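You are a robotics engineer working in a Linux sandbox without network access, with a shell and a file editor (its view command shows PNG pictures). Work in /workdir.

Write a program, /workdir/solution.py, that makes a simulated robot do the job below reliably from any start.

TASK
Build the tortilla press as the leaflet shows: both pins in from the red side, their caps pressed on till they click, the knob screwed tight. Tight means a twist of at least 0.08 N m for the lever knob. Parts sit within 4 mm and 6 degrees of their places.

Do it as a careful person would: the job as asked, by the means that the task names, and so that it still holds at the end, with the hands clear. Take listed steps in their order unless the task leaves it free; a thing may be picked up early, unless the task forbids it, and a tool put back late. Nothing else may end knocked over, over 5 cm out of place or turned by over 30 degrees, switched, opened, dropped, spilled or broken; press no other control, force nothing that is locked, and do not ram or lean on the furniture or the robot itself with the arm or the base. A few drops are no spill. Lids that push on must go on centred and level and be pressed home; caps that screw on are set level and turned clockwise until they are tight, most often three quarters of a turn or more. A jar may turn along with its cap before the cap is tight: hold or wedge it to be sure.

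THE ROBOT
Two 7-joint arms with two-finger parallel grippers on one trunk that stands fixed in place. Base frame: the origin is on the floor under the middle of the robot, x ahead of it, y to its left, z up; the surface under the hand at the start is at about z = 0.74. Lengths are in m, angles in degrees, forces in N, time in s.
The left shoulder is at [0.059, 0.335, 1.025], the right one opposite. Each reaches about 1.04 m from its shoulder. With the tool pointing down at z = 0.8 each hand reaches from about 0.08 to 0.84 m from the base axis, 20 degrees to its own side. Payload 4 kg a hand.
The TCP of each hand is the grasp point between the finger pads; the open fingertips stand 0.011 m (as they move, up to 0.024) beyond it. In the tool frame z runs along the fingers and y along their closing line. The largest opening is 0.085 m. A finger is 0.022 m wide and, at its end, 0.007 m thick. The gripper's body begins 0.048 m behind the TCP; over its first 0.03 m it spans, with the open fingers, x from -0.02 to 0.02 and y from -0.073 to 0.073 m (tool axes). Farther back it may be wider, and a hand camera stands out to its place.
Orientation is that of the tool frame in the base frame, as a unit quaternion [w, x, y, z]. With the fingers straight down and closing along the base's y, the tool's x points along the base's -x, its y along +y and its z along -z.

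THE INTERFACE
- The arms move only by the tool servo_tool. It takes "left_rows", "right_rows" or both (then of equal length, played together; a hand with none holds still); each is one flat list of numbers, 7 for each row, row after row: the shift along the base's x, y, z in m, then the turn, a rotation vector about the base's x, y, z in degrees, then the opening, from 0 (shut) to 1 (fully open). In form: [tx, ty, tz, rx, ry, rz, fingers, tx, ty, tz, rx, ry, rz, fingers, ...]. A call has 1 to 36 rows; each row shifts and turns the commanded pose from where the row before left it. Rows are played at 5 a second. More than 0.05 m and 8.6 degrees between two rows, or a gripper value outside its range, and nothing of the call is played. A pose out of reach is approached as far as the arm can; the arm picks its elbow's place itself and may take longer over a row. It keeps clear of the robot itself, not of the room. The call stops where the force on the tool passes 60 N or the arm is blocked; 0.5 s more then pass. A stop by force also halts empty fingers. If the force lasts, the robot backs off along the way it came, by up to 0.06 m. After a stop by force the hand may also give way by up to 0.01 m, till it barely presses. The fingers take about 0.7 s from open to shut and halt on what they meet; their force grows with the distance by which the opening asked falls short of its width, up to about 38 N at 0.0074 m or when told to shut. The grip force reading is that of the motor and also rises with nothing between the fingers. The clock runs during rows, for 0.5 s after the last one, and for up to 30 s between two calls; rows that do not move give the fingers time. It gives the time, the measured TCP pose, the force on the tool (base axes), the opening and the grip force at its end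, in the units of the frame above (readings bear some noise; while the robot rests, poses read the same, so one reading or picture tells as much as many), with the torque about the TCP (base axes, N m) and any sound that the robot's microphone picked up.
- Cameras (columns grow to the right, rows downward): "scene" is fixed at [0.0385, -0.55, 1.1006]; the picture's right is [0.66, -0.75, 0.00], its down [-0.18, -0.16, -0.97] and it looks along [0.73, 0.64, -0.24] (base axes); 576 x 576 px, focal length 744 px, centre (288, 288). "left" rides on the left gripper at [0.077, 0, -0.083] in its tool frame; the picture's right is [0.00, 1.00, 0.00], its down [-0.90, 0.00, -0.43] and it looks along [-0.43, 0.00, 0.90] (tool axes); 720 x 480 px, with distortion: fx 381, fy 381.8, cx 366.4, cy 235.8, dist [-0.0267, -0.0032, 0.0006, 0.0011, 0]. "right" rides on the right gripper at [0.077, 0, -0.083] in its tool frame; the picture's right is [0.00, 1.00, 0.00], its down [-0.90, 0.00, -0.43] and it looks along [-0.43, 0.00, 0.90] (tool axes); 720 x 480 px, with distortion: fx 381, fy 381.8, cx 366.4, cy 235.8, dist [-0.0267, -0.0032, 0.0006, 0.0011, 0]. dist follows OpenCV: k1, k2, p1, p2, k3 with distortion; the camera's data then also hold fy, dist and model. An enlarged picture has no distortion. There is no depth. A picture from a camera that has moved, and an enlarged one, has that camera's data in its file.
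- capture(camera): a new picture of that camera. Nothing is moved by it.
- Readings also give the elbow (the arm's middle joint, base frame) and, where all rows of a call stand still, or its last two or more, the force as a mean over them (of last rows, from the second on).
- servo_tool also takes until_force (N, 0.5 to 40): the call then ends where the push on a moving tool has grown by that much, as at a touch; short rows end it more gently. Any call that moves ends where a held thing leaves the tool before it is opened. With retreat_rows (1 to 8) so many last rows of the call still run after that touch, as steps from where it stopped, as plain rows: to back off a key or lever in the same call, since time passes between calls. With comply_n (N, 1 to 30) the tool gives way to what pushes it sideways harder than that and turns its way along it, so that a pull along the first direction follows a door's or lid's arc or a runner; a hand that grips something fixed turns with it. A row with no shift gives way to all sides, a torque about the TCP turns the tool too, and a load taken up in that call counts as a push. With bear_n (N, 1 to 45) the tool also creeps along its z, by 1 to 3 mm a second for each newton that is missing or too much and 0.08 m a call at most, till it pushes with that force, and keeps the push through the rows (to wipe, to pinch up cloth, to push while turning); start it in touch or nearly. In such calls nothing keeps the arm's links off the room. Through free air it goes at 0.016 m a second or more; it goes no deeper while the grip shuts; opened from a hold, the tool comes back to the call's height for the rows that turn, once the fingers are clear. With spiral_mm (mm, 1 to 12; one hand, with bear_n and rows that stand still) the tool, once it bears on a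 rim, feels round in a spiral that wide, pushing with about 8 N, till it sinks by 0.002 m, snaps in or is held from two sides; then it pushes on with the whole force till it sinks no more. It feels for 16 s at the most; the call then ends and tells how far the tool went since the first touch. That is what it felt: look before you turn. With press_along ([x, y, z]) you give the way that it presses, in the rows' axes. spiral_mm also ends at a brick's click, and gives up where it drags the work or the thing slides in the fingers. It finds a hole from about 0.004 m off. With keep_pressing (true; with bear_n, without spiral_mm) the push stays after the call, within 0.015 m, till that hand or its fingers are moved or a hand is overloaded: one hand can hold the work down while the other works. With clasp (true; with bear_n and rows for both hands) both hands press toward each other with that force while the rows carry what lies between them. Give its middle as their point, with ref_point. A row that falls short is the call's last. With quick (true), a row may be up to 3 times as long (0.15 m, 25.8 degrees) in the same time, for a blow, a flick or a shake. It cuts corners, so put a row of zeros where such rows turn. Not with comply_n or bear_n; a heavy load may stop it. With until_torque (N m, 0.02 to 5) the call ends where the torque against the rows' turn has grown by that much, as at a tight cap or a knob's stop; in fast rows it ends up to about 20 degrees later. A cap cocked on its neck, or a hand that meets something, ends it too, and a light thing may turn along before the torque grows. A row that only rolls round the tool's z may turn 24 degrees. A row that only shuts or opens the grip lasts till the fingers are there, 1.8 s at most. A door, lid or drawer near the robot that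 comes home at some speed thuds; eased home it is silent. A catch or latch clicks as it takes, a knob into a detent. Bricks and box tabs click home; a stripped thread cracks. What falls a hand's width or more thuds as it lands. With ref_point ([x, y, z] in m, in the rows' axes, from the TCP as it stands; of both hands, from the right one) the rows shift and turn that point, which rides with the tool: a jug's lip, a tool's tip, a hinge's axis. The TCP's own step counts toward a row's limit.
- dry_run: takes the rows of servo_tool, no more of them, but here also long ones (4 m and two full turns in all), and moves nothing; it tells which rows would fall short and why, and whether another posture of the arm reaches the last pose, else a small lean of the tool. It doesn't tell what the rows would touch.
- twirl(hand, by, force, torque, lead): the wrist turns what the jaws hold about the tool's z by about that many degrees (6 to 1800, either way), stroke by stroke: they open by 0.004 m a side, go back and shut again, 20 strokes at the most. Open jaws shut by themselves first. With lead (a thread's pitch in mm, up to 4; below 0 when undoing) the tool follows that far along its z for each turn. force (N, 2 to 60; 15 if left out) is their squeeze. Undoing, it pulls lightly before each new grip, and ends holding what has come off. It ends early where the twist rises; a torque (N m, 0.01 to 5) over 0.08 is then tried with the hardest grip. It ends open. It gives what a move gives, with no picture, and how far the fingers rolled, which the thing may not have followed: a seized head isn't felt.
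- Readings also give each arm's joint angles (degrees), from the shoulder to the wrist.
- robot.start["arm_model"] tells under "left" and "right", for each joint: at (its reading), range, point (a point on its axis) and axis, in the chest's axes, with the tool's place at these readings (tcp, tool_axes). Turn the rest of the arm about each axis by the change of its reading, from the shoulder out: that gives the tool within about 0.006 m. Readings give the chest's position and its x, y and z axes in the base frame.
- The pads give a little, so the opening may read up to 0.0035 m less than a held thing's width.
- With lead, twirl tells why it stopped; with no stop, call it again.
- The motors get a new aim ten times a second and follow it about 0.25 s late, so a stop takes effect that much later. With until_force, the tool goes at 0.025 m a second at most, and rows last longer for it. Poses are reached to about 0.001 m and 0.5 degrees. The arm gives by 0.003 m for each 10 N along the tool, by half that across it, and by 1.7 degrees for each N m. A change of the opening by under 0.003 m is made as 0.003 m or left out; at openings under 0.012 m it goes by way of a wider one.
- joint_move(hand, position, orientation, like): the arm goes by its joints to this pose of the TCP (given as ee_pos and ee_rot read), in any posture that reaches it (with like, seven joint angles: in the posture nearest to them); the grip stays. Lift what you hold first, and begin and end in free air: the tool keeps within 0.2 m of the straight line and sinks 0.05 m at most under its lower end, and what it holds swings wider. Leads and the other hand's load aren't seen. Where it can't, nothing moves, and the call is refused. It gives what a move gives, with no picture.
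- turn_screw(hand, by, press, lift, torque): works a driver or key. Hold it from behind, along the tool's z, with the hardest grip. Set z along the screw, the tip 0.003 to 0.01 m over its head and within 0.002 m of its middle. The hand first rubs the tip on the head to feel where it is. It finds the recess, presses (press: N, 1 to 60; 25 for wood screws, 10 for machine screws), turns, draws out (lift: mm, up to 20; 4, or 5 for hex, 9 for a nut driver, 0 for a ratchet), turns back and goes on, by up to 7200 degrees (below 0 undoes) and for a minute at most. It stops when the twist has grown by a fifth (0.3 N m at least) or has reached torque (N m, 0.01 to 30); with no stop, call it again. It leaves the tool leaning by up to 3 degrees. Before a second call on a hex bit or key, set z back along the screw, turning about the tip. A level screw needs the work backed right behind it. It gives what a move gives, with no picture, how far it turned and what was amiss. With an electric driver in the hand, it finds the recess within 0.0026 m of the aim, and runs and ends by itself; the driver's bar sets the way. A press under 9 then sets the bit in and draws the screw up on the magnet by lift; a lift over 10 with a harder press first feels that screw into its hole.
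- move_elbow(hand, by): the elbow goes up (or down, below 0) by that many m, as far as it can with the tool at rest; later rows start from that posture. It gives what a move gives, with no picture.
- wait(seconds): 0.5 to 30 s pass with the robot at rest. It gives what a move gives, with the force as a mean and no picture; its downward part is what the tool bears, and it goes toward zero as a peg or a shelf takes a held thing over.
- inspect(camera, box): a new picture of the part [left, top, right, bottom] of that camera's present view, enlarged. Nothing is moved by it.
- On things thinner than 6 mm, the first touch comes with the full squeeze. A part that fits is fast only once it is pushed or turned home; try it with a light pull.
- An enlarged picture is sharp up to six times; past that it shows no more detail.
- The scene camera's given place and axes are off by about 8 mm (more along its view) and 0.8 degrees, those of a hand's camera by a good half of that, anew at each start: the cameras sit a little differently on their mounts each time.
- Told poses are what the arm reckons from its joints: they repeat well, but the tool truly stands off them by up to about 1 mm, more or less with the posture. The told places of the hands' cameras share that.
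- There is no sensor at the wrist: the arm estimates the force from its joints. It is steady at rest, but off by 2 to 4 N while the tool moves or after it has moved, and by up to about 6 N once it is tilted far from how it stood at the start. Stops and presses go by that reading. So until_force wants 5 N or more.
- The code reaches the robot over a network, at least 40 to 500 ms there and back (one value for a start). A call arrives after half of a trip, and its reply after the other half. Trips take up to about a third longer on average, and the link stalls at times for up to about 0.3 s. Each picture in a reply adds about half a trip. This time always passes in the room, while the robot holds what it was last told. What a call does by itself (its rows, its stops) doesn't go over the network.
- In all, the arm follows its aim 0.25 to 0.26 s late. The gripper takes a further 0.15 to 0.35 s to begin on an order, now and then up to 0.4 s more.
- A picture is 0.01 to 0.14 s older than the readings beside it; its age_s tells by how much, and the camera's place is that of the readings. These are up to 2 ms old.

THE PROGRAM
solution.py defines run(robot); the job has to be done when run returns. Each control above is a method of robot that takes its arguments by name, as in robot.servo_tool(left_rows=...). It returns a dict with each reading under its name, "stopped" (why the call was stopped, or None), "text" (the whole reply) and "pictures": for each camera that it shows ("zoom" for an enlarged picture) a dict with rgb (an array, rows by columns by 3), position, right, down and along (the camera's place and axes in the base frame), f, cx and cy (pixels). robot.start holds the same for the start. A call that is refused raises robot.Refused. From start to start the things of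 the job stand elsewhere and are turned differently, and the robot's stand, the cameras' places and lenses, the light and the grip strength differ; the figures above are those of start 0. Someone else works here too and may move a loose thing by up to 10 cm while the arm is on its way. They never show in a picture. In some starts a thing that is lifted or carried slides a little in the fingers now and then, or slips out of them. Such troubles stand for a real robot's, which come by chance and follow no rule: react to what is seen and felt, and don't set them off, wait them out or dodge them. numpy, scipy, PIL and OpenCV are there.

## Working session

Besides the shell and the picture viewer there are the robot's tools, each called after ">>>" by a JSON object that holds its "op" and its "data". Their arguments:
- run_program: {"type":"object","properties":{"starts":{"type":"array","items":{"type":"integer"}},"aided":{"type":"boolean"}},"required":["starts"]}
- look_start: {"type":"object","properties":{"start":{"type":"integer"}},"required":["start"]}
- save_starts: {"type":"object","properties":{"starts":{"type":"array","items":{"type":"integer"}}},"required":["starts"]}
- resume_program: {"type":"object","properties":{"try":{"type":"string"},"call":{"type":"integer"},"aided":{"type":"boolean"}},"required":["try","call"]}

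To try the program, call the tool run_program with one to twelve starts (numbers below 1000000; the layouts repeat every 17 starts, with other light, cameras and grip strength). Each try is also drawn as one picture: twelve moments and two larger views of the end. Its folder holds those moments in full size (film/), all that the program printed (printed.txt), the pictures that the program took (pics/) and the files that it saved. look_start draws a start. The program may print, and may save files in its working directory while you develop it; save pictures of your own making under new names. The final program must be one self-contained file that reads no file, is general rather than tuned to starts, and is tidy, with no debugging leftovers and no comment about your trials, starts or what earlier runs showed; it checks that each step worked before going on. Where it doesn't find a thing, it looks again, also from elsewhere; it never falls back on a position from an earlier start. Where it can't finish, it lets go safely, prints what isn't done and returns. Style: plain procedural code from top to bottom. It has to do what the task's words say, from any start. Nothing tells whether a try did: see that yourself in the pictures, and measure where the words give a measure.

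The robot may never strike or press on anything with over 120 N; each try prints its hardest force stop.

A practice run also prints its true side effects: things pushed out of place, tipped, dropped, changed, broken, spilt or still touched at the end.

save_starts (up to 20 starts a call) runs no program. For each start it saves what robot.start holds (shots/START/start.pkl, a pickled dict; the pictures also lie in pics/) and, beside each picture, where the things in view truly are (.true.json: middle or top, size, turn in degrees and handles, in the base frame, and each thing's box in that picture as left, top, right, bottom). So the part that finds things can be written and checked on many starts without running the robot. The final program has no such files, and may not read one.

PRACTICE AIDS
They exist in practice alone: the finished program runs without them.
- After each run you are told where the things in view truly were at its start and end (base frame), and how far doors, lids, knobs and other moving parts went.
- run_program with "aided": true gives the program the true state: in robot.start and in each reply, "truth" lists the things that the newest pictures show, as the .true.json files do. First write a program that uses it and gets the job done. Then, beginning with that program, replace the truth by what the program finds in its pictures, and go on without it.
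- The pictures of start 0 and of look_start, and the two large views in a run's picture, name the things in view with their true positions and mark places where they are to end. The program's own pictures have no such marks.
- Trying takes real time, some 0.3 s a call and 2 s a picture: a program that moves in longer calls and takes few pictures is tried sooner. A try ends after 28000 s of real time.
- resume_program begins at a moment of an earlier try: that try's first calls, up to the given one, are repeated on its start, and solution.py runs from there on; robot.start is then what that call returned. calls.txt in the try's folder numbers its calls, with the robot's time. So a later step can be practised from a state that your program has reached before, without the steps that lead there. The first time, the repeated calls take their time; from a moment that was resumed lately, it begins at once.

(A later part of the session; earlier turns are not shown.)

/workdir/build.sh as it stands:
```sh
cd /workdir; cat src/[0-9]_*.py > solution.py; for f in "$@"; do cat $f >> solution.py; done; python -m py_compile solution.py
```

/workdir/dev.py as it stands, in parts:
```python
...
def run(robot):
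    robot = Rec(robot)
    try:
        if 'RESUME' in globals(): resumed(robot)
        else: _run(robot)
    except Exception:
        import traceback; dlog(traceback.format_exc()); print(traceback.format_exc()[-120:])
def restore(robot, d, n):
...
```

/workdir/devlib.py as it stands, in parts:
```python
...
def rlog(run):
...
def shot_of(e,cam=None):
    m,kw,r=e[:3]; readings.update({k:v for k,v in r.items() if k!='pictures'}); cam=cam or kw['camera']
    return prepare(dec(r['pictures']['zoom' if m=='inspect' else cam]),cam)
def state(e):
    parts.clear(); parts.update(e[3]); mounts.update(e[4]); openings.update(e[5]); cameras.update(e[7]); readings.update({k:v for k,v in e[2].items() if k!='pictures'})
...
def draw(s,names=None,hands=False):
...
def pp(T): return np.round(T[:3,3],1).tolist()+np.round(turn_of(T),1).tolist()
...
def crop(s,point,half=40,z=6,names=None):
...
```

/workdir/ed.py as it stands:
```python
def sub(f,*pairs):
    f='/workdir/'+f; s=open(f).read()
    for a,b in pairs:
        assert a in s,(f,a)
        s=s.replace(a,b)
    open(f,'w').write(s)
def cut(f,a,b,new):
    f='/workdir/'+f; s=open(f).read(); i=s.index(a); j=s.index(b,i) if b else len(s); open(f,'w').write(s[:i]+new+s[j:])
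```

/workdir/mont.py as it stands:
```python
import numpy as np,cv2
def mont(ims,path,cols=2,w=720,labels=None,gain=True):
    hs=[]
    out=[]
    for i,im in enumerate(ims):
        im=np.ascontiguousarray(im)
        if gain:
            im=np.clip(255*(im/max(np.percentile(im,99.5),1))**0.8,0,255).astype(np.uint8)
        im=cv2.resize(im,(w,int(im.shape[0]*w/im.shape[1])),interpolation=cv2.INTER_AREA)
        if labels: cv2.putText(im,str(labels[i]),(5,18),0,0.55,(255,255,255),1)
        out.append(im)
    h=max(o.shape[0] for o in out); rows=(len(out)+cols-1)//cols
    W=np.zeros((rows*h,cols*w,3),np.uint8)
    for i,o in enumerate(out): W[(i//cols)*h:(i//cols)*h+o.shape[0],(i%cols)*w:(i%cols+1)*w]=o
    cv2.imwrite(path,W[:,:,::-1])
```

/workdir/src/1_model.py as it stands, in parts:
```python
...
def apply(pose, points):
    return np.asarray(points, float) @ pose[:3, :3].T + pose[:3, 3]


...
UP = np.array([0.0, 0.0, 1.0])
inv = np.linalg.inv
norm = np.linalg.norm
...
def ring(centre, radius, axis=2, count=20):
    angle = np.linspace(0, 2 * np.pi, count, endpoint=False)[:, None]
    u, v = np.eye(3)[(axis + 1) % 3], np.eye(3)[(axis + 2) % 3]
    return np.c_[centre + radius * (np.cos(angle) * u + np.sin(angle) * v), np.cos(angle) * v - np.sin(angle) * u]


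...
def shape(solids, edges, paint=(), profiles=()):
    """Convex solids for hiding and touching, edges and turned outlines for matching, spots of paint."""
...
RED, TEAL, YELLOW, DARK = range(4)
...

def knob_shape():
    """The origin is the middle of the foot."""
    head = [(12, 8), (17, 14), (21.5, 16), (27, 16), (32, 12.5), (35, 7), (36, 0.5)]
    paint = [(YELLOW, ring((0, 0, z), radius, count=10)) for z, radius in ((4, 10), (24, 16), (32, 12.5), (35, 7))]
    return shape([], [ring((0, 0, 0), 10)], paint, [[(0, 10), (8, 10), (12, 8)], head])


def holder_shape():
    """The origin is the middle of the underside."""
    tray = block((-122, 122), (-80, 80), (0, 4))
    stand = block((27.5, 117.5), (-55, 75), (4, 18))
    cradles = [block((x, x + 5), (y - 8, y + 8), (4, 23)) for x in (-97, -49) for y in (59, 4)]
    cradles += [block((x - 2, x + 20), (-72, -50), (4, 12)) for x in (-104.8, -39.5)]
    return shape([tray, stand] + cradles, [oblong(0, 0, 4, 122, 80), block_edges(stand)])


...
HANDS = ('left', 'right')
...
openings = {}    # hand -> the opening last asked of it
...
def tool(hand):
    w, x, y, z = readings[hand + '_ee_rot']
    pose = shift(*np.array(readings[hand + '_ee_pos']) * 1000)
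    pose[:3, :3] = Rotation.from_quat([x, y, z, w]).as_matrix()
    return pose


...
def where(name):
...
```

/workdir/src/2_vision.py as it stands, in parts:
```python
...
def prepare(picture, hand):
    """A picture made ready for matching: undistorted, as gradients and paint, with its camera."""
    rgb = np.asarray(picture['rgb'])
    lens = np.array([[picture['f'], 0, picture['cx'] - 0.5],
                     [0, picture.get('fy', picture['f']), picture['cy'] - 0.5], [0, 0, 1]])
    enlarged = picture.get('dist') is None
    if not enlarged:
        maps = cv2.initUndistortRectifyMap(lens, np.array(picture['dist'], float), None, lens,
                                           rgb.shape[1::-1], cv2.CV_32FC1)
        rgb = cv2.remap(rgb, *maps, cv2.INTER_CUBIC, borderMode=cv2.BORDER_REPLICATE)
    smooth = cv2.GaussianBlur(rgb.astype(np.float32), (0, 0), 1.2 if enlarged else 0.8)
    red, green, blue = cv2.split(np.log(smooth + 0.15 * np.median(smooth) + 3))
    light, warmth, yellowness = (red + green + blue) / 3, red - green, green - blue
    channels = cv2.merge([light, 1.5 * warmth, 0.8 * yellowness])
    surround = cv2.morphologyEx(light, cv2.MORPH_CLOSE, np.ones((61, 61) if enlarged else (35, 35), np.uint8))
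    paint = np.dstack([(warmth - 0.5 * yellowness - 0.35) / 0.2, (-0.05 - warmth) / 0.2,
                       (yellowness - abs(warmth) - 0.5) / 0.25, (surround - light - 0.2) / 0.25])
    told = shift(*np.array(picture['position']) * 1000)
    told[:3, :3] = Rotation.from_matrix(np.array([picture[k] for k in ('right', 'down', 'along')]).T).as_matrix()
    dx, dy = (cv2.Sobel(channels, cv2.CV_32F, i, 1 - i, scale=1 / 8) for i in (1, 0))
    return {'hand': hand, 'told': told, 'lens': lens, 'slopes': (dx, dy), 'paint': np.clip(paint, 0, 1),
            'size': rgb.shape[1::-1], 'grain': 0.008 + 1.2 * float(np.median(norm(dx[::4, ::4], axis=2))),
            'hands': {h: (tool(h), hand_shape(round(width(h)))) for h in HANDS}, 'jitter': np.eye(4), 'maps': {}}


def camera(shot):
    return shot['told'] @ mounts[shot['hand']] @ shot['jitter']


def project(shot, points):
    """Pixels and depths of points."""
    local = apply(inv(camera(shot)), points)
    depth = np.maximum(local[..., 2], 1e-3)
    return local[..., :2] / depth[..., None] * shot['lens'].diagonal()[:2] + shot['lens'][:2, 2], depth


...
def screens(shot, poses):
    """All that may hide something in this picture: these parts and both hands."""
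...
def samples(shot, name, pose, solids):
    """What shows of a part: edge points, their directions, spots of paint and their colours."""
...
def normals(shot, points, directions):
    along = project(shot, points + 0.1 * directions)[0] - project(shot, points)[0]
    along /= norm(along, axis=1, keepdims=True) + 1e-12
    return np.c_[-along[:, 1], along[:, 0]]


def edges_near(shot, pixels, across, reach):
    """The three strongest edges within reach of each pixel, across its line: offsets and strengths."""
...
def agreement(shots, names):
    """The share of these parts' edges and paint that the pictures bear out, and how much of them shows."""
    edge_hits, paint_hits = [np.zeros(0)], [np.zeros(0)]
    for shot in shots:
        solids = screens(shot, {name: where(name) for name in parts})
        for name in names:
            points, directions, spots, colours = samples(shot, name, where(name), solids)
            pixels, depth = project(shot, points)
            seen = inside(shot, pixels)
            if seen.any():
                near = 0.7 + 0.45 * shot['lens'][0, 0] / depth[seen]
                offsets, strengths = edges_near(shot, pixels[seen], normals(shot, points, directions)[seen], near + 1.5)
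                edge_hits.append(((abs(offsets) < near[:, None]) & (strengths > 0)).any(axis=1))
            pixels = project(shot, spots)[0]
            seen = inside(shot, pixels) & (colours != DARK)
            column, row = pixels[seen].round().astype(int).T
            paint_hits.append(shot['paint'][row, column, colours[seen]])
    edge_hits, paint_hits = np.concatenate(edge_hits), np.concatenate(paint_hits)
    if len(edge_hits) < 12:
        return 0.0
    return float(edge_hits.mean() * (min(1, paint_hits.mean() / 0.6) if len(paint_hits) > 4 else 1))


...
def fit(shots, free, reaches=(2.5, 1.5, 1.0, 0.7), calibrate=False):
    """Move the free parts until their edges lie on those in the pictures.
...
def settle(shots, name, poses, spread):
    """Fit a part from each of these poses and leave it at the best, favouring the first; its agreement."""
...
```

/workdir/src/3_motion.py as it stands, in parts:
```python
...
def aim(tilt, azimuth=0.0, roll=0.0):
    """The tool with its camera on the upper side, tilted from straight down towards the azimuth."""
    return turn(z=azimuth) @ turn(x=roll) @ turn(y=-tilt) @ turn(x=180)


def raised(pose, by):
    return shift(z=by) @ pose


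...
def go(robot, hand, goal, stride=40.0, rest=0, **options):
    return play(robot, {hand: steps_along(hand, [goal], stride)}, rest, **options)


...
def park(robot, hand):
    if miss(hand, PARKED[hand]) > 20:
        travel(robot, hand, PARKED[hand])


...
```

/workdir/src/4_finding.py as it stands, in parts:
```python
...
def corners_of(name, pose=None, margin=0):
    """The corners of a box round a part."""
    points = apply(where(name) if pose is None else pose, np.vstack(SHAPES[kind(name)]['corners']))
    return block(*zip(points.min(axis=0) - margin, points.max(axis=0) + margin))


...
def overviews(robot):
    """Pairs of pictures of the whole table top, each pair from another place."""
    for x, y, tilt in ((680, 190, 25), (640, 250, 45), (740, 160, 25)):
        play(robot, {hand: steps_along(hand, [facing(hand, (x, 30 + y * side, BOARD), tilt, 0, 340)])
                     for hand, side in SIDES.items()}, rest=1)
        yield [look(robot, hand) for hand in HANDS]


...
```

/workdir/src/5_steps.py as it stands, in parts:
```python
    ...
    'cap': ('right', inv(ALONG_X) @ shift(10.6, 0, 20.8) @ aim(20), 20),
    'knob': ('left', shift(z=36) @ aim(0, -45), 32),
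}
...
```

```bash
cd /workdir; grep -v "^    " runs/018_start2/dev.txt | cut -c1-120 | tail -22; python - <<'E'
from devlib import *
L=rlog('018'); ims=[]
for i,e in enumerate(L):
    if e[0] in('inspect','capture'):
        state(e); s=shot_of(e); fit([s],{'knob':[4,4,2,.2,.2,.1]}); print(e[6],pp(where('knob'))); ims.append(draw(s,['knob']))
mont(ims,'pics/m0.png',cols=3,w=640,gain=False)
E
```

```text
  [334] 556s l [480.2, -9.3, 845.6] F[2.3, 1.3, -2.5] w85.3
  [335] 561s l [494.8, -45.4, 845.5] F[3.1, -0.2, -0.4] w85.3 q[40, 46, -30, 108, -84, -57, 44]
  [336] 562s l [493.8, -45.8, 834.8] F[3.4, 0.6, -0.7] w85.3
  [337] inspect left
  [338] 564s l [493.5, -46.0, 925.1] F[0.8, 2.5, -2.6] w52.4
  [339] 572s l [580.1, -45.3, 924.6] F[0.8, -0.5, 0.5] w52.4 q[36, 52, 0, 48, 0, 80, 10]
  [340] 573s l [580.7, -45.5, 834.2] F[2.2, 0.4, -0.3] w52.4
  [341] 576s l [580.4, -44.6, 784.8] F[2.9, 1.7, 0.9] w52.4 q[36, 60, 0, 57, 0, 63, 9]
  [342] capture left
  [343] 579s l [580.7, -44.8, 784.9] F[2.0, 0.3, 1.0] w30.7
  [344] 580s l [580.8, -44.9, 809.1] F[0.3, 0.8, -1.8] w30.7
  [345] 584s l [560.0, 60.0, 995.9] F[2.3, 0.0, -0.7] w30.7 q[28, 38, -1, 61, 1, 81, 16]
  [346] 585s r [419.3, -500.2, 1000.3] F[1.0, -1.5, 2.7] w85.3
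  REFUSED joint_move it found no way there; nothing moved
  [347] 593s r [514.4, -65.4, 1000.5] F[1.2, -0.2, 2.7] w85.3 q[-49, 125, -90, 116, -24, 12, 145]
  [348] 594s r [514.6, -65.7, 916.4] F[0.3, 0.4, 3.5] w85.3
  [349] inspect right
  [350] 596s r [514.3, -65.8, 989.1] F[1.2, -0.1, 3.1] w85.3
  [351] 605s r [510.0, -77.4, 988.6] F[1.2, -0.3, 2.9] w85.3 q[-25, 53, -26, 125, 80, -69, -1]
  [352] 606s r [510.9, -78.1, 979.1] F[0.2, 0.5, 3.3] w85.3
  [353] inspect right
  [354] capture left
329 [574.2, -44.4, 750.4, 0.0, 0.0, -0.1]
333 [577.3, -43.4, 749.7, -0.0, 0.0, -0.1]
337 [579.9, -44.7, 748.0, 0.0, 0.0, -0.1]
342 [582.1, -46.5, 749.6, 0.0, 0.0, -0.0]
349 [558.4, 57.0, 959.3, 0.2, 0.2, 0.2]
353 [558.9, 58.0, 960.2, 0.2, 0.2, 0.2]
354 [562.1, 57.8, 961.5, 0.2, 0.2, 0.2]
```

View /workdir/pics/m0.png

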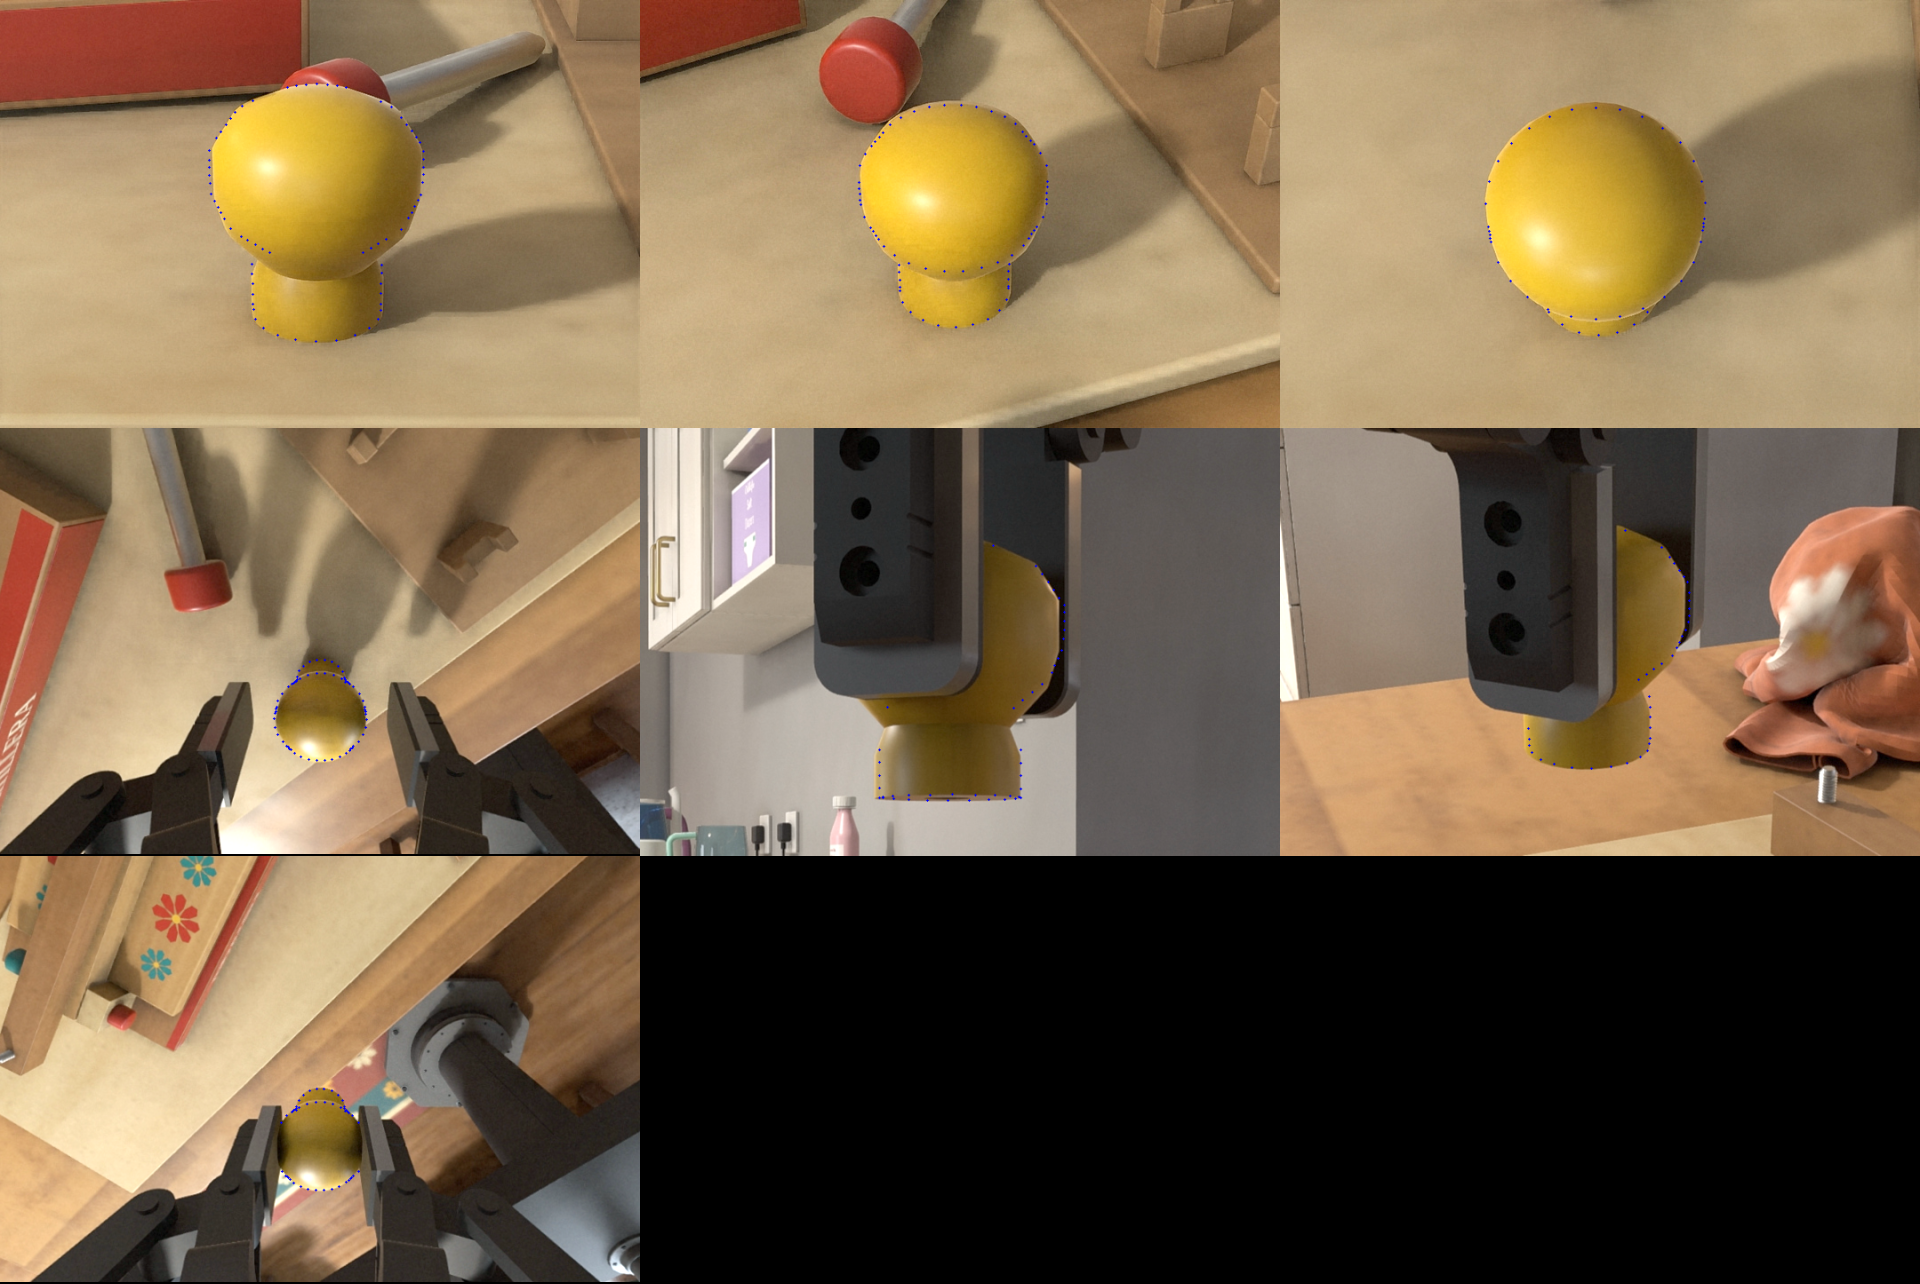

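```bash
cd /workdir && cat > t_kp.py <<'E'
from devlib import *
from scipy.optimize import least_squares
L=rlog('018'); data=[]
for e in L:
    if e[0]=='inspect':
        state(e); s=shot_of(e); fit([s],{'knob':[4,4,2,.2,.2,.1]}); P=where('knob')
        im=cv2.GaussianBlur(s['rgb'].astype(np.float32),(0,0),.8); r,g,b=cv2.split(im)
        y=(np.minimum(r,g)-b)/(np.maximum(r,g)+8); m=((y>0.47)&(g>0.6*r)).astype(np.uint8)
        n,lab,st,_=cv2.connectedComponentsWithStats(m); cs=[]
        box=project(s,corners_of('knob'))[0]; lo,hi=box.min(0),box.max(0)
        for k in range(1,n):
            if st[k,4]>800:
                c=max(cv2.findContours((lab==k).astype(np.uint8),cv2.RETR_EXTERNAL,cv2.CHAIN_APPROX_NONE)[0],key=len)[:,0][::3]
                cs.append(c[np.all((c>lo)&(c<hi),1)])
        c=np.vstack(cs).astype(float)
        C=inv(P)@camera(s); d=np.c_[(c-s['lens'][:2,2])/s['lens'][0,0],np.ones(len(c))]@C[:3,:3].T; d/=norm(d,axis=1,keepdims=True)
        data.append((C[:3,3],d))
def prof(p): return np.array([(0,0),(0,p[0]),(p[1],p[0]),(p[2],p[3]),(p[4],p[5]),(p[6],p[7]),(p[8],p[7]),(p[9],p[10]),(p[11],p[12]),(36,0)])
def res(x):
    pr=prof(x); out=[]
    for i,(eye,d) in enumerate(data):
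        eye=eye+x[13+3*i:16+3*i]; t0=((0,0,18)-eye)@d.T
        pts=eye+d[:,None]*(t0[:,None]+np.linspace(-20,20,161))[...,None]
        q=np.stack([pts[...,2],np.hypot(pts[...,0],pts[...,1])],-1)
        a,b=pr[:-1],pr[1:]; t=np.clip(((q[...,None,:]-a)*(b-a)).sum(-1)/((b-a)**2).sum(-1),0,1)
        dist=norm(q[...,None,:]-(a+t[...,None]*(b-a)),axis=-1).min(-1)
        ins=(q[...,0]>0)&(q[...,0]<36)&(q[...,1]<np.interp(q[...,0],pr[1:,0],pr[1:,1]))
        out.append(np.where(ins,-dist,dist).min(1)+0.08)
    return np.r_[np.concatenate(out),x[13:]*0.1]
x0=np.r_[10,6.5,10.5,8.7,17,14,21.5,15.8,27,32,12.5,35,7,np.zeros(3*len(data))]
r=least_squares(res,x0,loss='cauchy',f_scale=0.15,max_nfev=25); print(np.round(prof(r.x),2).tolist(),np.round(r.x[13:],1),np.median(abs(r.fun)))
E
python t_kp.py
```

```text
[[0.0, 0.0], [0.0, 7.77], [61.69, 7.77], [8.03, 10.67], [19.73, 13.33], [23.58, 9.69], [21.35, 9.69], [37.62, 2.95], [12.93, 39.08], [36.0, 0.0]] [ 6.800e+00 -1.100e+00 -2.500e+00  6.600e+00 -2.900e+00 -4.600e+00
  1.000e-01 -2.500e+00 -2.200e+00  5.770e+01  1.285e+02  1.940e+01
  7.300e+00  1.430e+01 -6.000e+00] 0.09861058681095336
```

```bash
cd /workdir && python - <<'E'
from devlib import *
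L=rlog('018'); by={e[6]:e for e in L}
e=by[349]; state(e); s=shot_of(e); fit([s],{'knob':[4,4,2,.2,.2,.1]}); P=where('knob')
eye=apply(inv(P),camera(s)[:3,3]); print(eye); u=np.array([-eye[1],eye[0],0]); u/=norm(u)
Z=24; xs=np.arange(-20*Z,20*Z)/Z; zs=np.arange(40*Z,-3*Z,-1)/Z
pts=xs[None,:,None]*u+zs[:,None,None]*UP
px=project(s,apply(P,pts))[0].astype(np.float32); im=cv2.remap(s['rgb'],px,None,cv2.INTER_CUBIC)
im=np.clip(255*(im/160.)**.7,0,255).astype(np.uint8)
for x in range(-20,20,2):
    for z in range(0,40,2): cv2.circle(im,((x+20)*Z,(40-z)*Z),3 if x%10==0 and z%10==0 else 1,(255,0,0),-1)
cv2.imwrite('pics/m0.png',im[...,::-1])
E
```

```text
[ -79.25572968 -220.91448587   -9.30254732]
```

View /workdir/pics/m0.png

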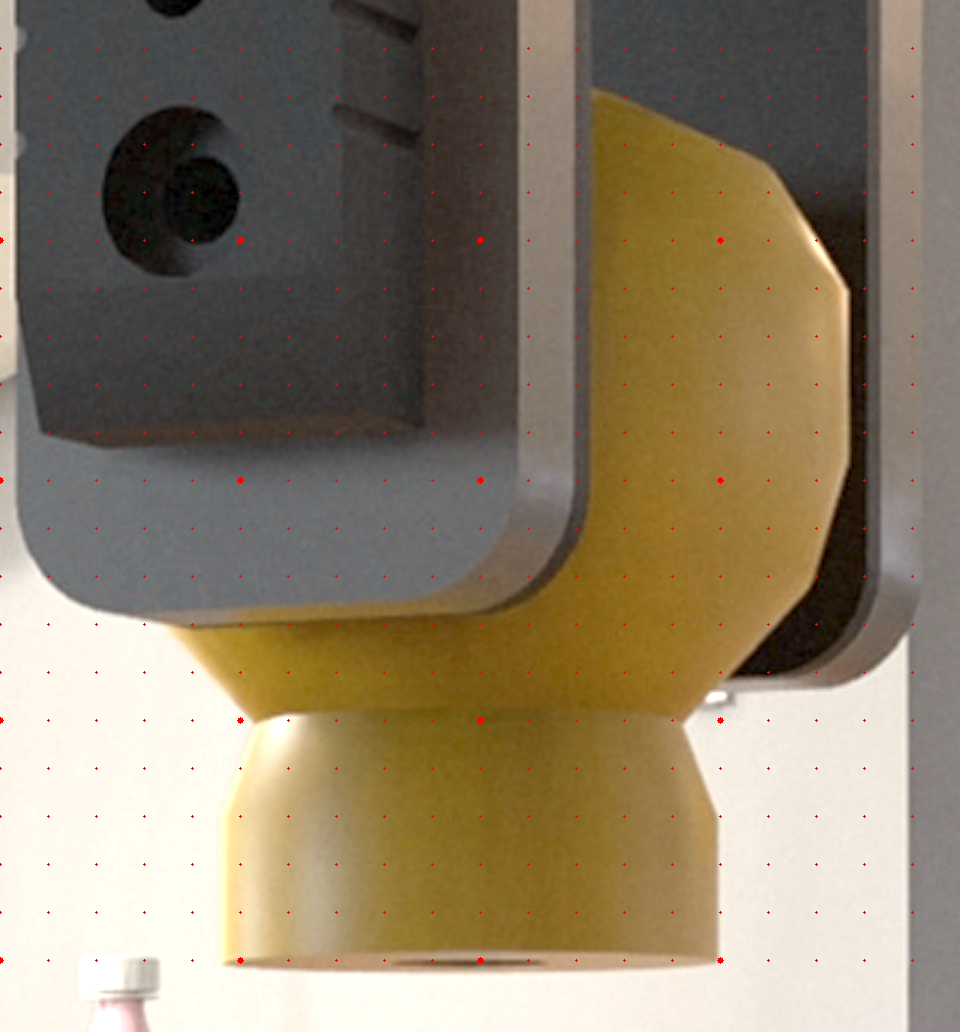

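```bash
cd /workdir && python - <<'E'
from ed import *
cut('src/1_model.py','def knob_shape','def holder_shape','''def knob_shape():
    """The origin is the middle of the foot."""
    head = [(10, 8.9), (15.6, 14.2), (20.7, 15.8), (27.7, 15.8), (33, 12.2), (35.8, 5.3), (36, 0.5)]
    paint = [(YELLOW, ring((0, 0, z), radius, count=10)) for z, radius in ((4, 10.2), (24, 15.8), (31, 13.6), (35, 7))]
    return shape([], [ring((0, 0, 0), 10.2)], paint, [[(0, 10.2), (5.8, 10.2), (10, 8.9)], head])


''')
sub('src/5_steps.py',("aim(0, -45), 32)","aim(0, -45), 31)"))
E
python - <<'E'
from devlib import *
for run,ns in (('018',(329,333,337,342,349,353,354)),('017_start2',(328,332,336,17))):
    L=rlog(run); by={e[6]:e for e in L}
    for n in ns:
        e=by[n]; state(by[max(n,328)]); s=shot_of(e); a=settle([s],'knob',[where('knob')],[4,4,2,.2,.2,.1]);a=settle([s],'knob',[where('knob')],[4,4,2,.2,.2,.1]); print(n,round(a,2),pp(where('knob')))
E
```

```text
329 1.0 [576.5, -44.4, 749.2, 0.1, 0.0, -0.1]
333 0.99 [578.0, -43.7, 749.3, 0.0, -0.0, -0.1]
337 1.0 [579.3, -44.7, 749.5, -0.0, -0.0, -0.1]
342 0.44 [580.9, -45.3, 747.9, 0.0, -0.0, 0.0]
349 0.3 [557.8, 56.6, 959.2, 0.2, 0.2, 0.2]
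353 0.52 [558.1, 56.9, 960.7, 0.2, 0.2, 0.2]
354 0.57 [561.3, 58.6, 960.0, 0.2, 0.2, 0.2]
328 0.56 [580.7, -45.8, 746.7, 0.0, -0.0, -0.1]
332 0.86 [581.5, -44.5, 747.1, 0.0, 0.0, -0.1]
336 0.59 [580.8, -45.7, 746.8, 0.0, -0.0, -0.1]
17 0.79 [579.6, -44.8, 747.9, -0.0, 0.0, -0.1]
```

```bash
cd /workdir && python - <<'E'
from devlib import *
ims=[]
for run,ns in (('018',(342,349,353,354)),('017_start2',(328,336))):
    L=rlog(run); by={e[6]:e for e in L}
    for n in ns:
        e=by[n]; state(by[max(n,328)]); s=shot_of(e); a=settle([s],'knob',[where('knob')],[4,4,2,.2,.2,.1])
        P,D,sp,c=samples(s,'knob',where('knob'),screens(s,{k:where(k) for k in parts})); px,dep=project(s,P); near=.7+.45*s['lens'][0,0]/dep
        o,st=edges_near(s,px,normals(s,P,D),near+1.5); hit=((abs(o)<near[:,None])&(st>0)).any(1)
        q=project(s,sp)[0].round().astype(int); print(n,round(a,2),len(P),hit.mean().round(2),s['paint'][q[:,1],q[:,0],YELLOW].mean().round(2),round(s['grain'],3))
        if n in (342,354,328):
            h=int(26*s['lens'][0,0]/dep.mean()); ims.append(crop(s,apply(where('knob'),(0,0,18)),half=h,z=max(1,300//h),names=['knob']))
mont(ims,'pics/m0.png',cols=3,w=500,gain=False)
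E
```

```text
342 0.44 64 1.0 0.26 0.021
349 0.3 56 1.0 0.18 0.014
353 0.57 42 1.0 0.34 0.015
354 0.57 48 1.0 0.34 0.023
328 0.54 44 0.98 0.33 0.015
336 0.57 44 0.98 0.35 0.015
```

View /workdir/pics/m0.png

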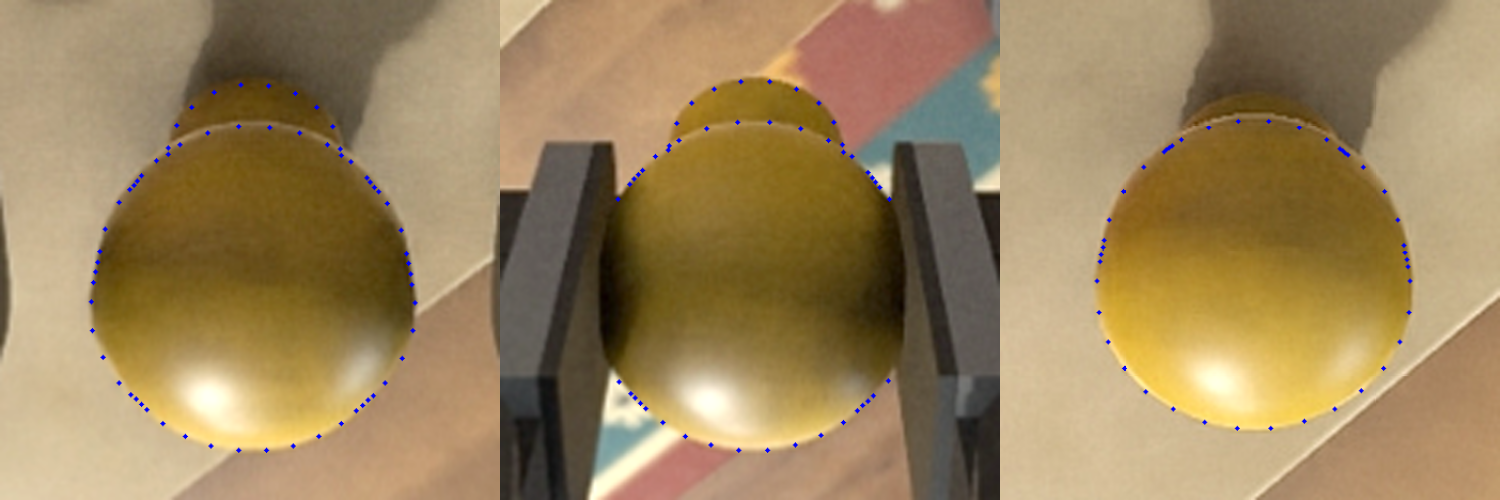

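```bash
cd /workdir && python - <<'E'
from ed import *
sub('src/2_vision.py',("(yellowness - abs(warmth) - 0.5) / 0.25","(yellowness - abs(warmth) - 0.33) / 0.2"),("paint_hits.mean() / 0.6","paint_hits.mean() / 0.5"))
sub('dev.py',("print(traceback.format_exc()[-120:])","""print(traceback.format_exc()[-70:])
        if 'Dropped' in traceback.format_exc():
            for h in HANDS: openings[h] = 85
            for h in HANDS: go(robot, h, raised(tool(h), 60))
            for h in HANDS: park(robot, h)
            for _ in overviews(robot): pass"""))
E
sh build.sh dev.py
```

```text
(no output)
```

>>> {"op": "run_program", "data": {"starts": [0,1,2,4,5,6,7,8]}}

```text
start 0: the program ran to its end; ended at 353 s after 230 calls; force stops 0; side effects: none; picture: runs/019_start0/film.png
truly, at the start (base frame, m): press base middle [0.712, 0.07, 0.761], turned -89.0 degrees; short press post middle [0.785, -0.129, 0.785], turned -89.0 degrees; short press post middle [0.73, -0.13, 0.785], turned -89.0 degrees; tall press post middle [0.786, -0.209, 0.8], turned -89.0 degrees; tall press post middle [0.731, -0.21, 0.8], turned -89.0 degrees; press plate middle [0.724, 0.327, 0.772], turned -89.0 degrees; press lever middle [0.59, 0.28, 0.766], turned -89.0 degrees; hinge pin middle [0.615, -0.122, 0.77], turned -89.0 degrees; hinge pin middle [0.616, -0.177, 0.77], turned -89.0 degrees; pin cap middle [0.656, -0.242, 0.768], turned -89.0 degrees; pin cap middle [0.591, -0.242, 0.768], turned -89.0 degrees; lever knob middle [0.584, -0.047, 0.766], turned -89.0 degrees; parts holder middle [0.686, -0.18, 0.76], turned -89.0 degrees; press kit board middle [0.682, 0.07, 0.744], turned -89.0 degrees
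truly, at the end (base frame, m): press base middle [0.713, 0.07, 0.761], turned -89.0 degrees; short press post middle [0.69, 0.168, 0.789], turned -89.0 degrees; short press post middle [0.732, 0.169, 0.789], turned -89.0 degrees; tall press post middle [0.693, -0.028, 0.804], turned -89.0 degrees; tall press post middle [0.735, -0.028, 0.804], turned -89.0 degrees; press plate middle [0.712, 0.092, 0.798], turned -89.0 degrees; press lever middle [0.59, 0.28, 0.766], turned -89.0 degrees; hinge pin middle [0.71, 0.168, 0.807], turned -89.0 degrees; hinge pin middle [0.616, -0.177, 0.77], turned -89.0 degrees; pin cap middle [0.656, -0.242, 0.768], turned -89.0 degrees; pin cap middle [0.75, 0.169, 0.807], turned -89.0 degrees; lever knob middle [0.584, -0.047, 0.766], turned -89.0 degrees; press kit board middle [0.683, 0.07, 0.744], turned -89.0 degrees; press leaflet middle [0.948, 0.025, 0.873], turned -89.0 degrees; parts holder middle [0.686, -0.18, 0.76], turned -89.0 degrees; screw band middle [0.773, 0.13, 0.48], turned -90.0 degrees
 not in its place')
<run_path>.Trouble: the cap 1 is not in its place

start 1: the program ran to its end; ended at 256 s after 125 calls; force stops 0; side effects: none; picture: runs/019_start1/film.png
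truly, at the start (base frame, m): press base middle [0.71, 0.07, 0.761], turned -90.0 degrees; short press post middle [0.78, -0.13, 0.785], turned -90.0 degrees; short press post middle [0.725, -0.13, 0.785], turned -90.0 degrees; tall press post middle [0.78, -0.21, 0.8], turned -90.0 degrees; tall press post middle [0.725, -0.21, 0.8], turned -90.0 degrees; press plate middle [0.725, 0.326, 0.772], turned -90.0 degrees; press lever middle [0.59, 0.282, 0.766], turned -90.0 degrees; hinge pin middle [0.61, -0.121, 0.77], turned -90.0 degrees; hinge pin middle [0.61, -0.176, 0.77], turned -90.0 degrees; pin cap middle [0.649, -0.241, 0.768], turned -90.0 degrees; pin cap middle [0.584, -0.241, 0.768], turned -90.0 degrees; lever knob middle [0.58, -0.045, 0.766], turned -90.0 degrees; parts holder middle [0.68, -0.18, 0.76], turned -90.0 degrees; press kit board middle [0.68, 0.07, 0.744], turned -90.0 degrees
truly, at the end (base frame, m): press base middle [0.71, 0.07, 0.761], turned -90.0 degrees; short press post middle [0.689, 0.168, 0.789], turned -90.0 degrees; short press post middle [0.731, 0.168, 0.789], turned -90.0 degrees; tall press post middle [0.733, -0.116, 0.811], turned -90.0 degrees; tall press post middle [0.731, -0.028, 0.804], turned -89.0 degrees; press plate middle [0.725, 0.326, 0.772], turned -90.0 degrees; press lever middle [0.59, 0.281, 0.766], turned -90.0 degrees; hinge pin middle [0.61, -0.121, 0.77], turned -90.0 degrees; hinge pin middle [0.61, -0.176, 0.77], turned -90.0 degrees; pin cap middle [0.649, -0.241, 0.768], turned -90.0 degrees; pin cap middle [0.584, -0.241, 0.768], turned -90.0 degrees; lever knob middle [0.58, -0.045, 0.766], turned -90.0 degrees; parts holder middle [0.68, -0.18, 0.76], turned -90.0 degrees; press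 kit board middle [0.68, 0.07, 0.744], turned -90.0 degrees; press leaflet middle [0.96, 0.041, 0.873], turned -93.0 degrees
d')
<run_path>.Dropped: the tall post 2 slipped out of the right hand

start 2: the program ran to its end; ended at 765 s after 358 calls; force stops 0; side effects: none; picture: runs/019_start2/film.png
truly, at the start (base frame, m): press base middle [0.71, 0.07, 0.761], turned -90.0 degrees; short press post middle [0.78, -0.13, 0.785], turned -90.0 degrees; short press post middle [0.725, -0.13, 0.785], turned -90.0 degrees; tall press post middle [0.78, -0.21, 0.8], turned -90.0 degrees; tall press post middle [0.725, -0.21, 0.8], turned -90.0 degrees; press plate middle [0.725, 0.326, 0.772], turned -90.0 degrees; press lever middle [0.59, 0.282, 0.766], turned -90.0 degrees; hinge pin middle [0.61, -0.121, 0.77], turned -90.0 degrees; hinge pin middle [0.61, -0.176, 0.77], turned -90.0 degrees; pin cap middle [0.649, -0.241, 0.768], turned -90.0 degrees; pin cap middle [0.584, -0.241, 0.768], turned -90.0 degrees; lever knob middle [0.58, -0.045, 0.766], turned -90.0 degrees; press kit board middle [0.68, 0.07, 0.744], turned -90.0 degrees; parts holder middle [0.68, -0.18, 0.76], turned -90.0 degrees
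truly, at the end (base frame, m): press base middle [0.71, 0.07, 0.761], turned -90.0 degrees; short press post middle [0.689, 0.168, 0.789], turned -90.0 degrees; tall press post middle [0.689, -0.028, 0.804], turned -90.0 degrees; tall press post middle [0.731, -0.028, 0.804], turned -90.0 degrees; press plate middle [0.71, 0.091, 0.798], turned -90.0 degrees; press lever middle [0.711, 0.086, 0.84], turned -90.0 degrees; hinge pin middle [0.71, 0.167, 0.807], turned -90.0 degrees; hinge pin middle [0.711, -0.028, 0.833], turned -90.0 degrees; pin cap middle [0.751, -0.028, 0.833], turned -90.0 degrees; pin cap middle [0.75, 0.168, 0.807], turned -90.0 degrees; lever knob middle [0.711, 0.201, 0.865], turned -48.0 degrees

start 4: the program ran to its end; ended at 484 s after 323 calls; force stops 0; side effects: tp lever is still touched; picture: runs/019_start4/film.png
truly, at the start (base frame, m): press base middle [0.71, 0.07, 0.761], turned -90.0 degrees; short press post middle [0.78, -0.13, 0.785], turned -90.0 degrees; short press post middle [0.725, -0.13, 0.785], turned -90.0 degrees; tall press post middle [0.78, -0.21, 0.8], turned -90.0 degrees; tall press post middle [0.725, -0.21, 0.8], turned -90.0 degrees; press plate middle [0.725, 0.326, 0.772], turned -90.0 degrees; press lever middle [0.59, 0.282, 0.766], turned -90.0 degrees; hinge pin middle [0.61, -0.121, 0.77], turned -90.0 degrees; hinge pin middle [0.61, -0.176, 0.77], turned -90.0 degrees; pin cap middle [0.649, -0.241, 0.768], turned -90.0 degrees; pin cap middle [0.584, -0.241, 0.768], turned -90.0 degrees; lever knob middle [0.58, -0.045, 0.766], turned -90.0 degrees; parts holder middle [0.68, -0.18, 0.76], turned -90.0 degrees; press kit board middle [0.68, 0.07, 0.744],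 turned -90.0 degrees
truly, at the end (base frame, m): press base middle [0.71, 0.07, 0.761], turned -90.0 degrees; short press post middle [0.689, 0.168, 0.789], turned -90.0 degrees; short press post middle [0.731, 0.168, 0.789], turned -91.0 degrees; tall press post middle [0.689, -0.028, 0.804], turned -89.0 degrees; tall press post middle [0.731, -0.028, 0.804], turned -90.0 degrees; press plate middle [0.711, 0.092, 0.798], turned -91.0 degrees; press lever middle [0.706, 0.089, 0.868], turned -91.0 degrees; hinge pin middle [0.711, 0.169, 0.807], turned -90.0 degrees; hinge pin middle [0.61, -0.176, 0.77], turned -90.0 degrees; pin cap middle [0.649, -0.241, 0.768], turned -90.0 degrees; pin cap middle [0.751, 0.169, 0.807], turned -90.0 degrees; lever knob middle [0.58, -0.045, 0.766], turned -90.0 degrees; press kit board middle [0.68, 0.07, 0.744], turned -90.0 degrees; parts holder middle [0.68, -0.18, 0.76], turned -90.0 degrees; press leaflet middle [0.947, 0.172, 0.873], turned -95.0 degrees
 {name} does not go in')
<run_path>.Trouble: the lever does not go in

start 5: the program ran to its end; ended at 758 s after 367 calls; force stops 0; side effects: none; picture: runs/019_start5/film.png
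truly, at the start (base frame, m): press base middle [0.712, 0.034, 0.761], turned -90.0 degrees; short press post middle [0.782, -0.166, 0.785], turned -90.0 degrees; short press post middle [0.727, -0.166, 0.785], turned -90.0 degrees; tall press post middle [0.782, -0.246, 0.8], turned -90.0 degrees; tall press post middle [0.727, -0.246, 0.8], turned -90.0 degrees; press plate middle [0.727, 0.291, 0.772], turned -90.0 degrees; press lever middle [0.592, 0.246, 0.766], turned -90.0 degrees; hinge pin middle [0.613, -0.157, 0.77], turned -90.0 degrees; hinge pin middle [0.613, -0.212, 0.77], turned -90.0 degrees; pin cap middle [0.651, -0.277, 0.768], turned -90.0 degrees; pin cap middle [0.586, -0.277, 0.768], turned -90.0 degrees; lever knob middle [0.582, -0.081, 0.766], turned -90.0 degrees; parts holder middle [0.682, -0.216, 0.76], turned -90.0 degrees; press kit board middle [0.682, 0.034, 0.744], turned -90.0 degrees
truly, at the end (base frame, m): press base middle [0.712, 0.034, 0.761], turned -90.0 degrees; short press post middle [0.691, 0.132, 0.789], turned -90.0 degrees; tall press post middle [0.691, -0.064, 0.804], turned -90.0 degrees; tall press post middle [0.733, -0.064, 0.804], turned -90.0 degrees; press plate middle [0.711, 0.056, 0.798], turned -90.0 degrees; press lever middle [0.715, 0.049, 0.84], turned -91.0 degrees; hinge pin middle [0.711, 0.132, 0.807], turned -90.0 degrees; pin cap middle [0.751, 0.133, 0.807], turned -90.0 degrees; lever knob middle [0.716, 0.164, 0.865], turned 161.0 degrees

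start 6: the program ran to its end; ended at 706 s after 374 calls; force stops 0; side effects: none; picture: runs/019_start6/film.png
truly, at the start (base frame, m): press base middle [0.71, 0.07, 0.761], turned -90.0 degrees; short press post middle [0.78, -0.13, 0.785], turned -90.0 degrees; short press post middle [0.725, -0.13, 0.785], turned -90.0 degrees; tall press post middle [0.78, -0.21, 0.8], turned -90.0 degrees; tall press post middle [0.725, -0.21, 0.8], turned -90.0 degrees; press plate middle [0.725, 0.326, 0.772], turned -90.0 degrees; press lever middle [0.59, 0.282, 0.766], turned -90.0 degrees; hinge pin middle [0.61, -0.121, 0.77], turned -90.0 degrees; hinge pin middle [0.61, -0.176, 0.77], turned -90.0 degrees; pin cap middle [0.649, -0.241, 0.768], turned -90.0 degrees; pin cap middle [0.584, -0.241, 0.768], turned -90.0 degrees; lever knob middle [0.58, -0.045, 0.766], turned -90.0 degrees; parts holder middle [0.68, -0.18, 0.76], turned -90.0 degrees; press kit board middle [0.68, 0.07, 0.744], turned -90.0 degrees
truly, at the end (base frame, m): press base middle [0.71, 0.07, 0.761], turned -90.0 degrees; short press post middle [0.689, 0.168, 0.789], turned -90.0 degrees; short press post middle [0.731, 0.168, 0.789], turned -90.0 degrees; tall press post middle [0.689, -0.028, 0.804], turned -90.0 degrees; tall press post middle [0.732, -0.028, 0.804], turned -90.0 degrees; press plate middle [0.71, 0.091, 0.798], turned -90.0 degrees; press lever middle [0.714, 0.086, 0.84], turned -91.0 degrees; hinge pin middle [0.709, 0.168, 0.807], turned -90.0 degrees; hinge pin middle [0.711, -0.028, 0.834], turned -90.0 degrees; pin cap middle [0.751, -0.029, 0.834], turned -90.0 degrees; pin cap middle [0.749, 0.168, 0.807], turned -90.0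 degrees; lever knob middle [0.716, 0.2, 0.864], turned -87.0 degrees; press kit board middle [0.68, 0.07, 0.744], turned -90.0 degrees; press leaflet middle [0.955, 0.001, 0.873], turned -96.0 degrees; parts holder middle [0.68, -0.181, 0.76], turned -90.0 degrees; orange t-shirt middle [0.907, 0.555, 0.773], its own corners (two of the hem, then the upper outer ends) [[0.941, 0.457, 0.743], [0.947, 0.545, 0.741], [0.981, 0.622, 0.744], [0.813, 0.519, 0.741]], the middle of its top edge [0.867, 0.648, 0.751], 23% lying open
s not in its place')
<run_path>.Trouble: the knob is not in its place

start 7: the program ran to its end; ended at 419 s after 255 calls; force stops 0; side effects: none; picture: runs/019_start7/film.png
truly, at the start (base frame, m): press base middle [0.71, 0.07, 0.761], turned -90.0 degrees; short press post middle [0.78, -0.13, 0.785], turned -90.0 degrees; short press post middle [0.725, -0.13, 0.785], turned -90.0 degrees; tall press post middle [0.78, -0.21, 0.8], turned -90.0 degrees; tall press post middle [0.725, -0.21, 0.8], turned -90.0 degrees; press plate middle [0.725, 0.326, 0.772], turned -90.0 degrees; press lever middle [0.59, 0.282, 0.766], turned -90.0 degrees; hinge pin middle [0.61, -0.121, 0.77], turned -90.0 degrees; hinge pin middle [0.61, -0.176, 0.77], turned -90.0 degrees; pin cap middle [0.649, -0.241, 0.768], turned -90.0 degrees; pin cap middle [0.584, -0.241, 0.768], turned -90.0 degrees; lever knob middle [0.58, -0.045, 0.766], turned -90.0 degrees; parts holder middle [0.68, -0.18, 0.76], turned -90.0 degrees; press kit board middle [0.68, 0.07, 0.744], turned -90.0 degrees
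truly, at the end (base frame, m): press base middle [0.71, 0.07, 0.761], turned -90.0 degrees; short press post middle [0.689, 0.168, 0.789], turned -91.0 degrees; short press post middle [0.731, 0.168, 0.789], turned -90.0 degrees; tall press post middle [0.689, -0.028, 0.804], turned -90.0 degrees; tall press post middle [0.731, -0.028, 0.804], turned -89.0 degrees; press plate middle [0.71, 0.091, 0.798], turned -90.0 degrees; press lever middle [0.59, 0.282, 0.766], turned -90.0 degrees; hinge pin middle [0.709, 0.168, 0.807], turned -91.0 degrees; hinge pin middle [0.61, -0.176, 0.77], turned -90.0 degrees; pin cap middle [0.649, -0.241, 0.768], turned -90.0 degrees; pin cap middle [0.749, 0.167, 0.807], turned -91.0 degrees; lever knob middle [0.58, -0.045, 0.766], turned -90.0 degrees; parts holder middle [0.68, -0.18, 0.76], turned -90.0 degrees; press kit board middle [0.68, 0.07, 0.744], turned -90.0 degrees; press leaflet middle [0.961, 0.162, 0.873], turned -88.0 degrees
nd} hand')
<run_path>.Dropped: the lever slipped out of the left hand

start 8: the program ran to its end; ended at 747 s after 388 calls; force stops 0; side effects: none; picture: runs/019_start8/film.png
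truly, at the start (base frame, m): press base middle [0.711, 0.047, 0.761], turned -90.0 degrees; short press post middle [0.781, -0.153, 0.785], turned -90.0 degrees; short press post middle [0.726, -0.153, 0.785], turned -90.0 degrees; tall press post middle [0.782, -0.233, 0.8], turned -90.0 degrees; tall press post middle [0.727, -0.233, 0.8], turned -90.0 degrees; press plate middle [0.726, 0.304, 0.772], turned -90.0 degrees; press lever middle [0.591, 0.259, 0.766], turned -90.0 degrees; hinge pin middle [0.612, -0.144, 0.77], turned -90.0 degrees; hinge pin middle [0.612, -0.199, 0.77], turned -90.0 degrees; pin cap middle [0.651, -0.264, 0.768], turned -90.0 degrees; pin cap middle [0.586, -0.264, 0.768], turned -90.0 degrees; lever knob middle [0.581, -0.068, 0.766], turned -90.0 degrees; parts holder middle [0.682, -0.203, 0.76], turned -90.0 degrees; press kit board middle [0.681, 0.047, 0.744], turned -90.0 degrees
truly, at the end (base frame, m): press base middle [0.711, 0.047, 0.761], turned -90.0 degrees; short press post middle [0.69, 0.146, 0.789], turned -90.0 degrees; tall press post middle [0.689, -0.051, 0.804], turned -90.0 degrees; tall press post middle [0.732, -0.051, 0.804], turned -90.0 degrees; press plate middle [0.71, 0.069, 0.798], turned -90.0 degrees; press lever middle [0.713, 0.065, 0.84], turned -91.0 degrees; hinge pin middle [0.711, 0.146, 0.807], turned -90.0 degrees; hinge pin middle [0.711, -0.05, 0.834], turned -90.0 degrees; pin cap middle [0.751, -0.05, 0.834], turned -90.0 degrees; pin cap middle [0.751, 0.146, 0.807], turned -90.0 degrees; lever knob middle [0.715, 0.179, 0.864], turned -91.0 degrees
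```

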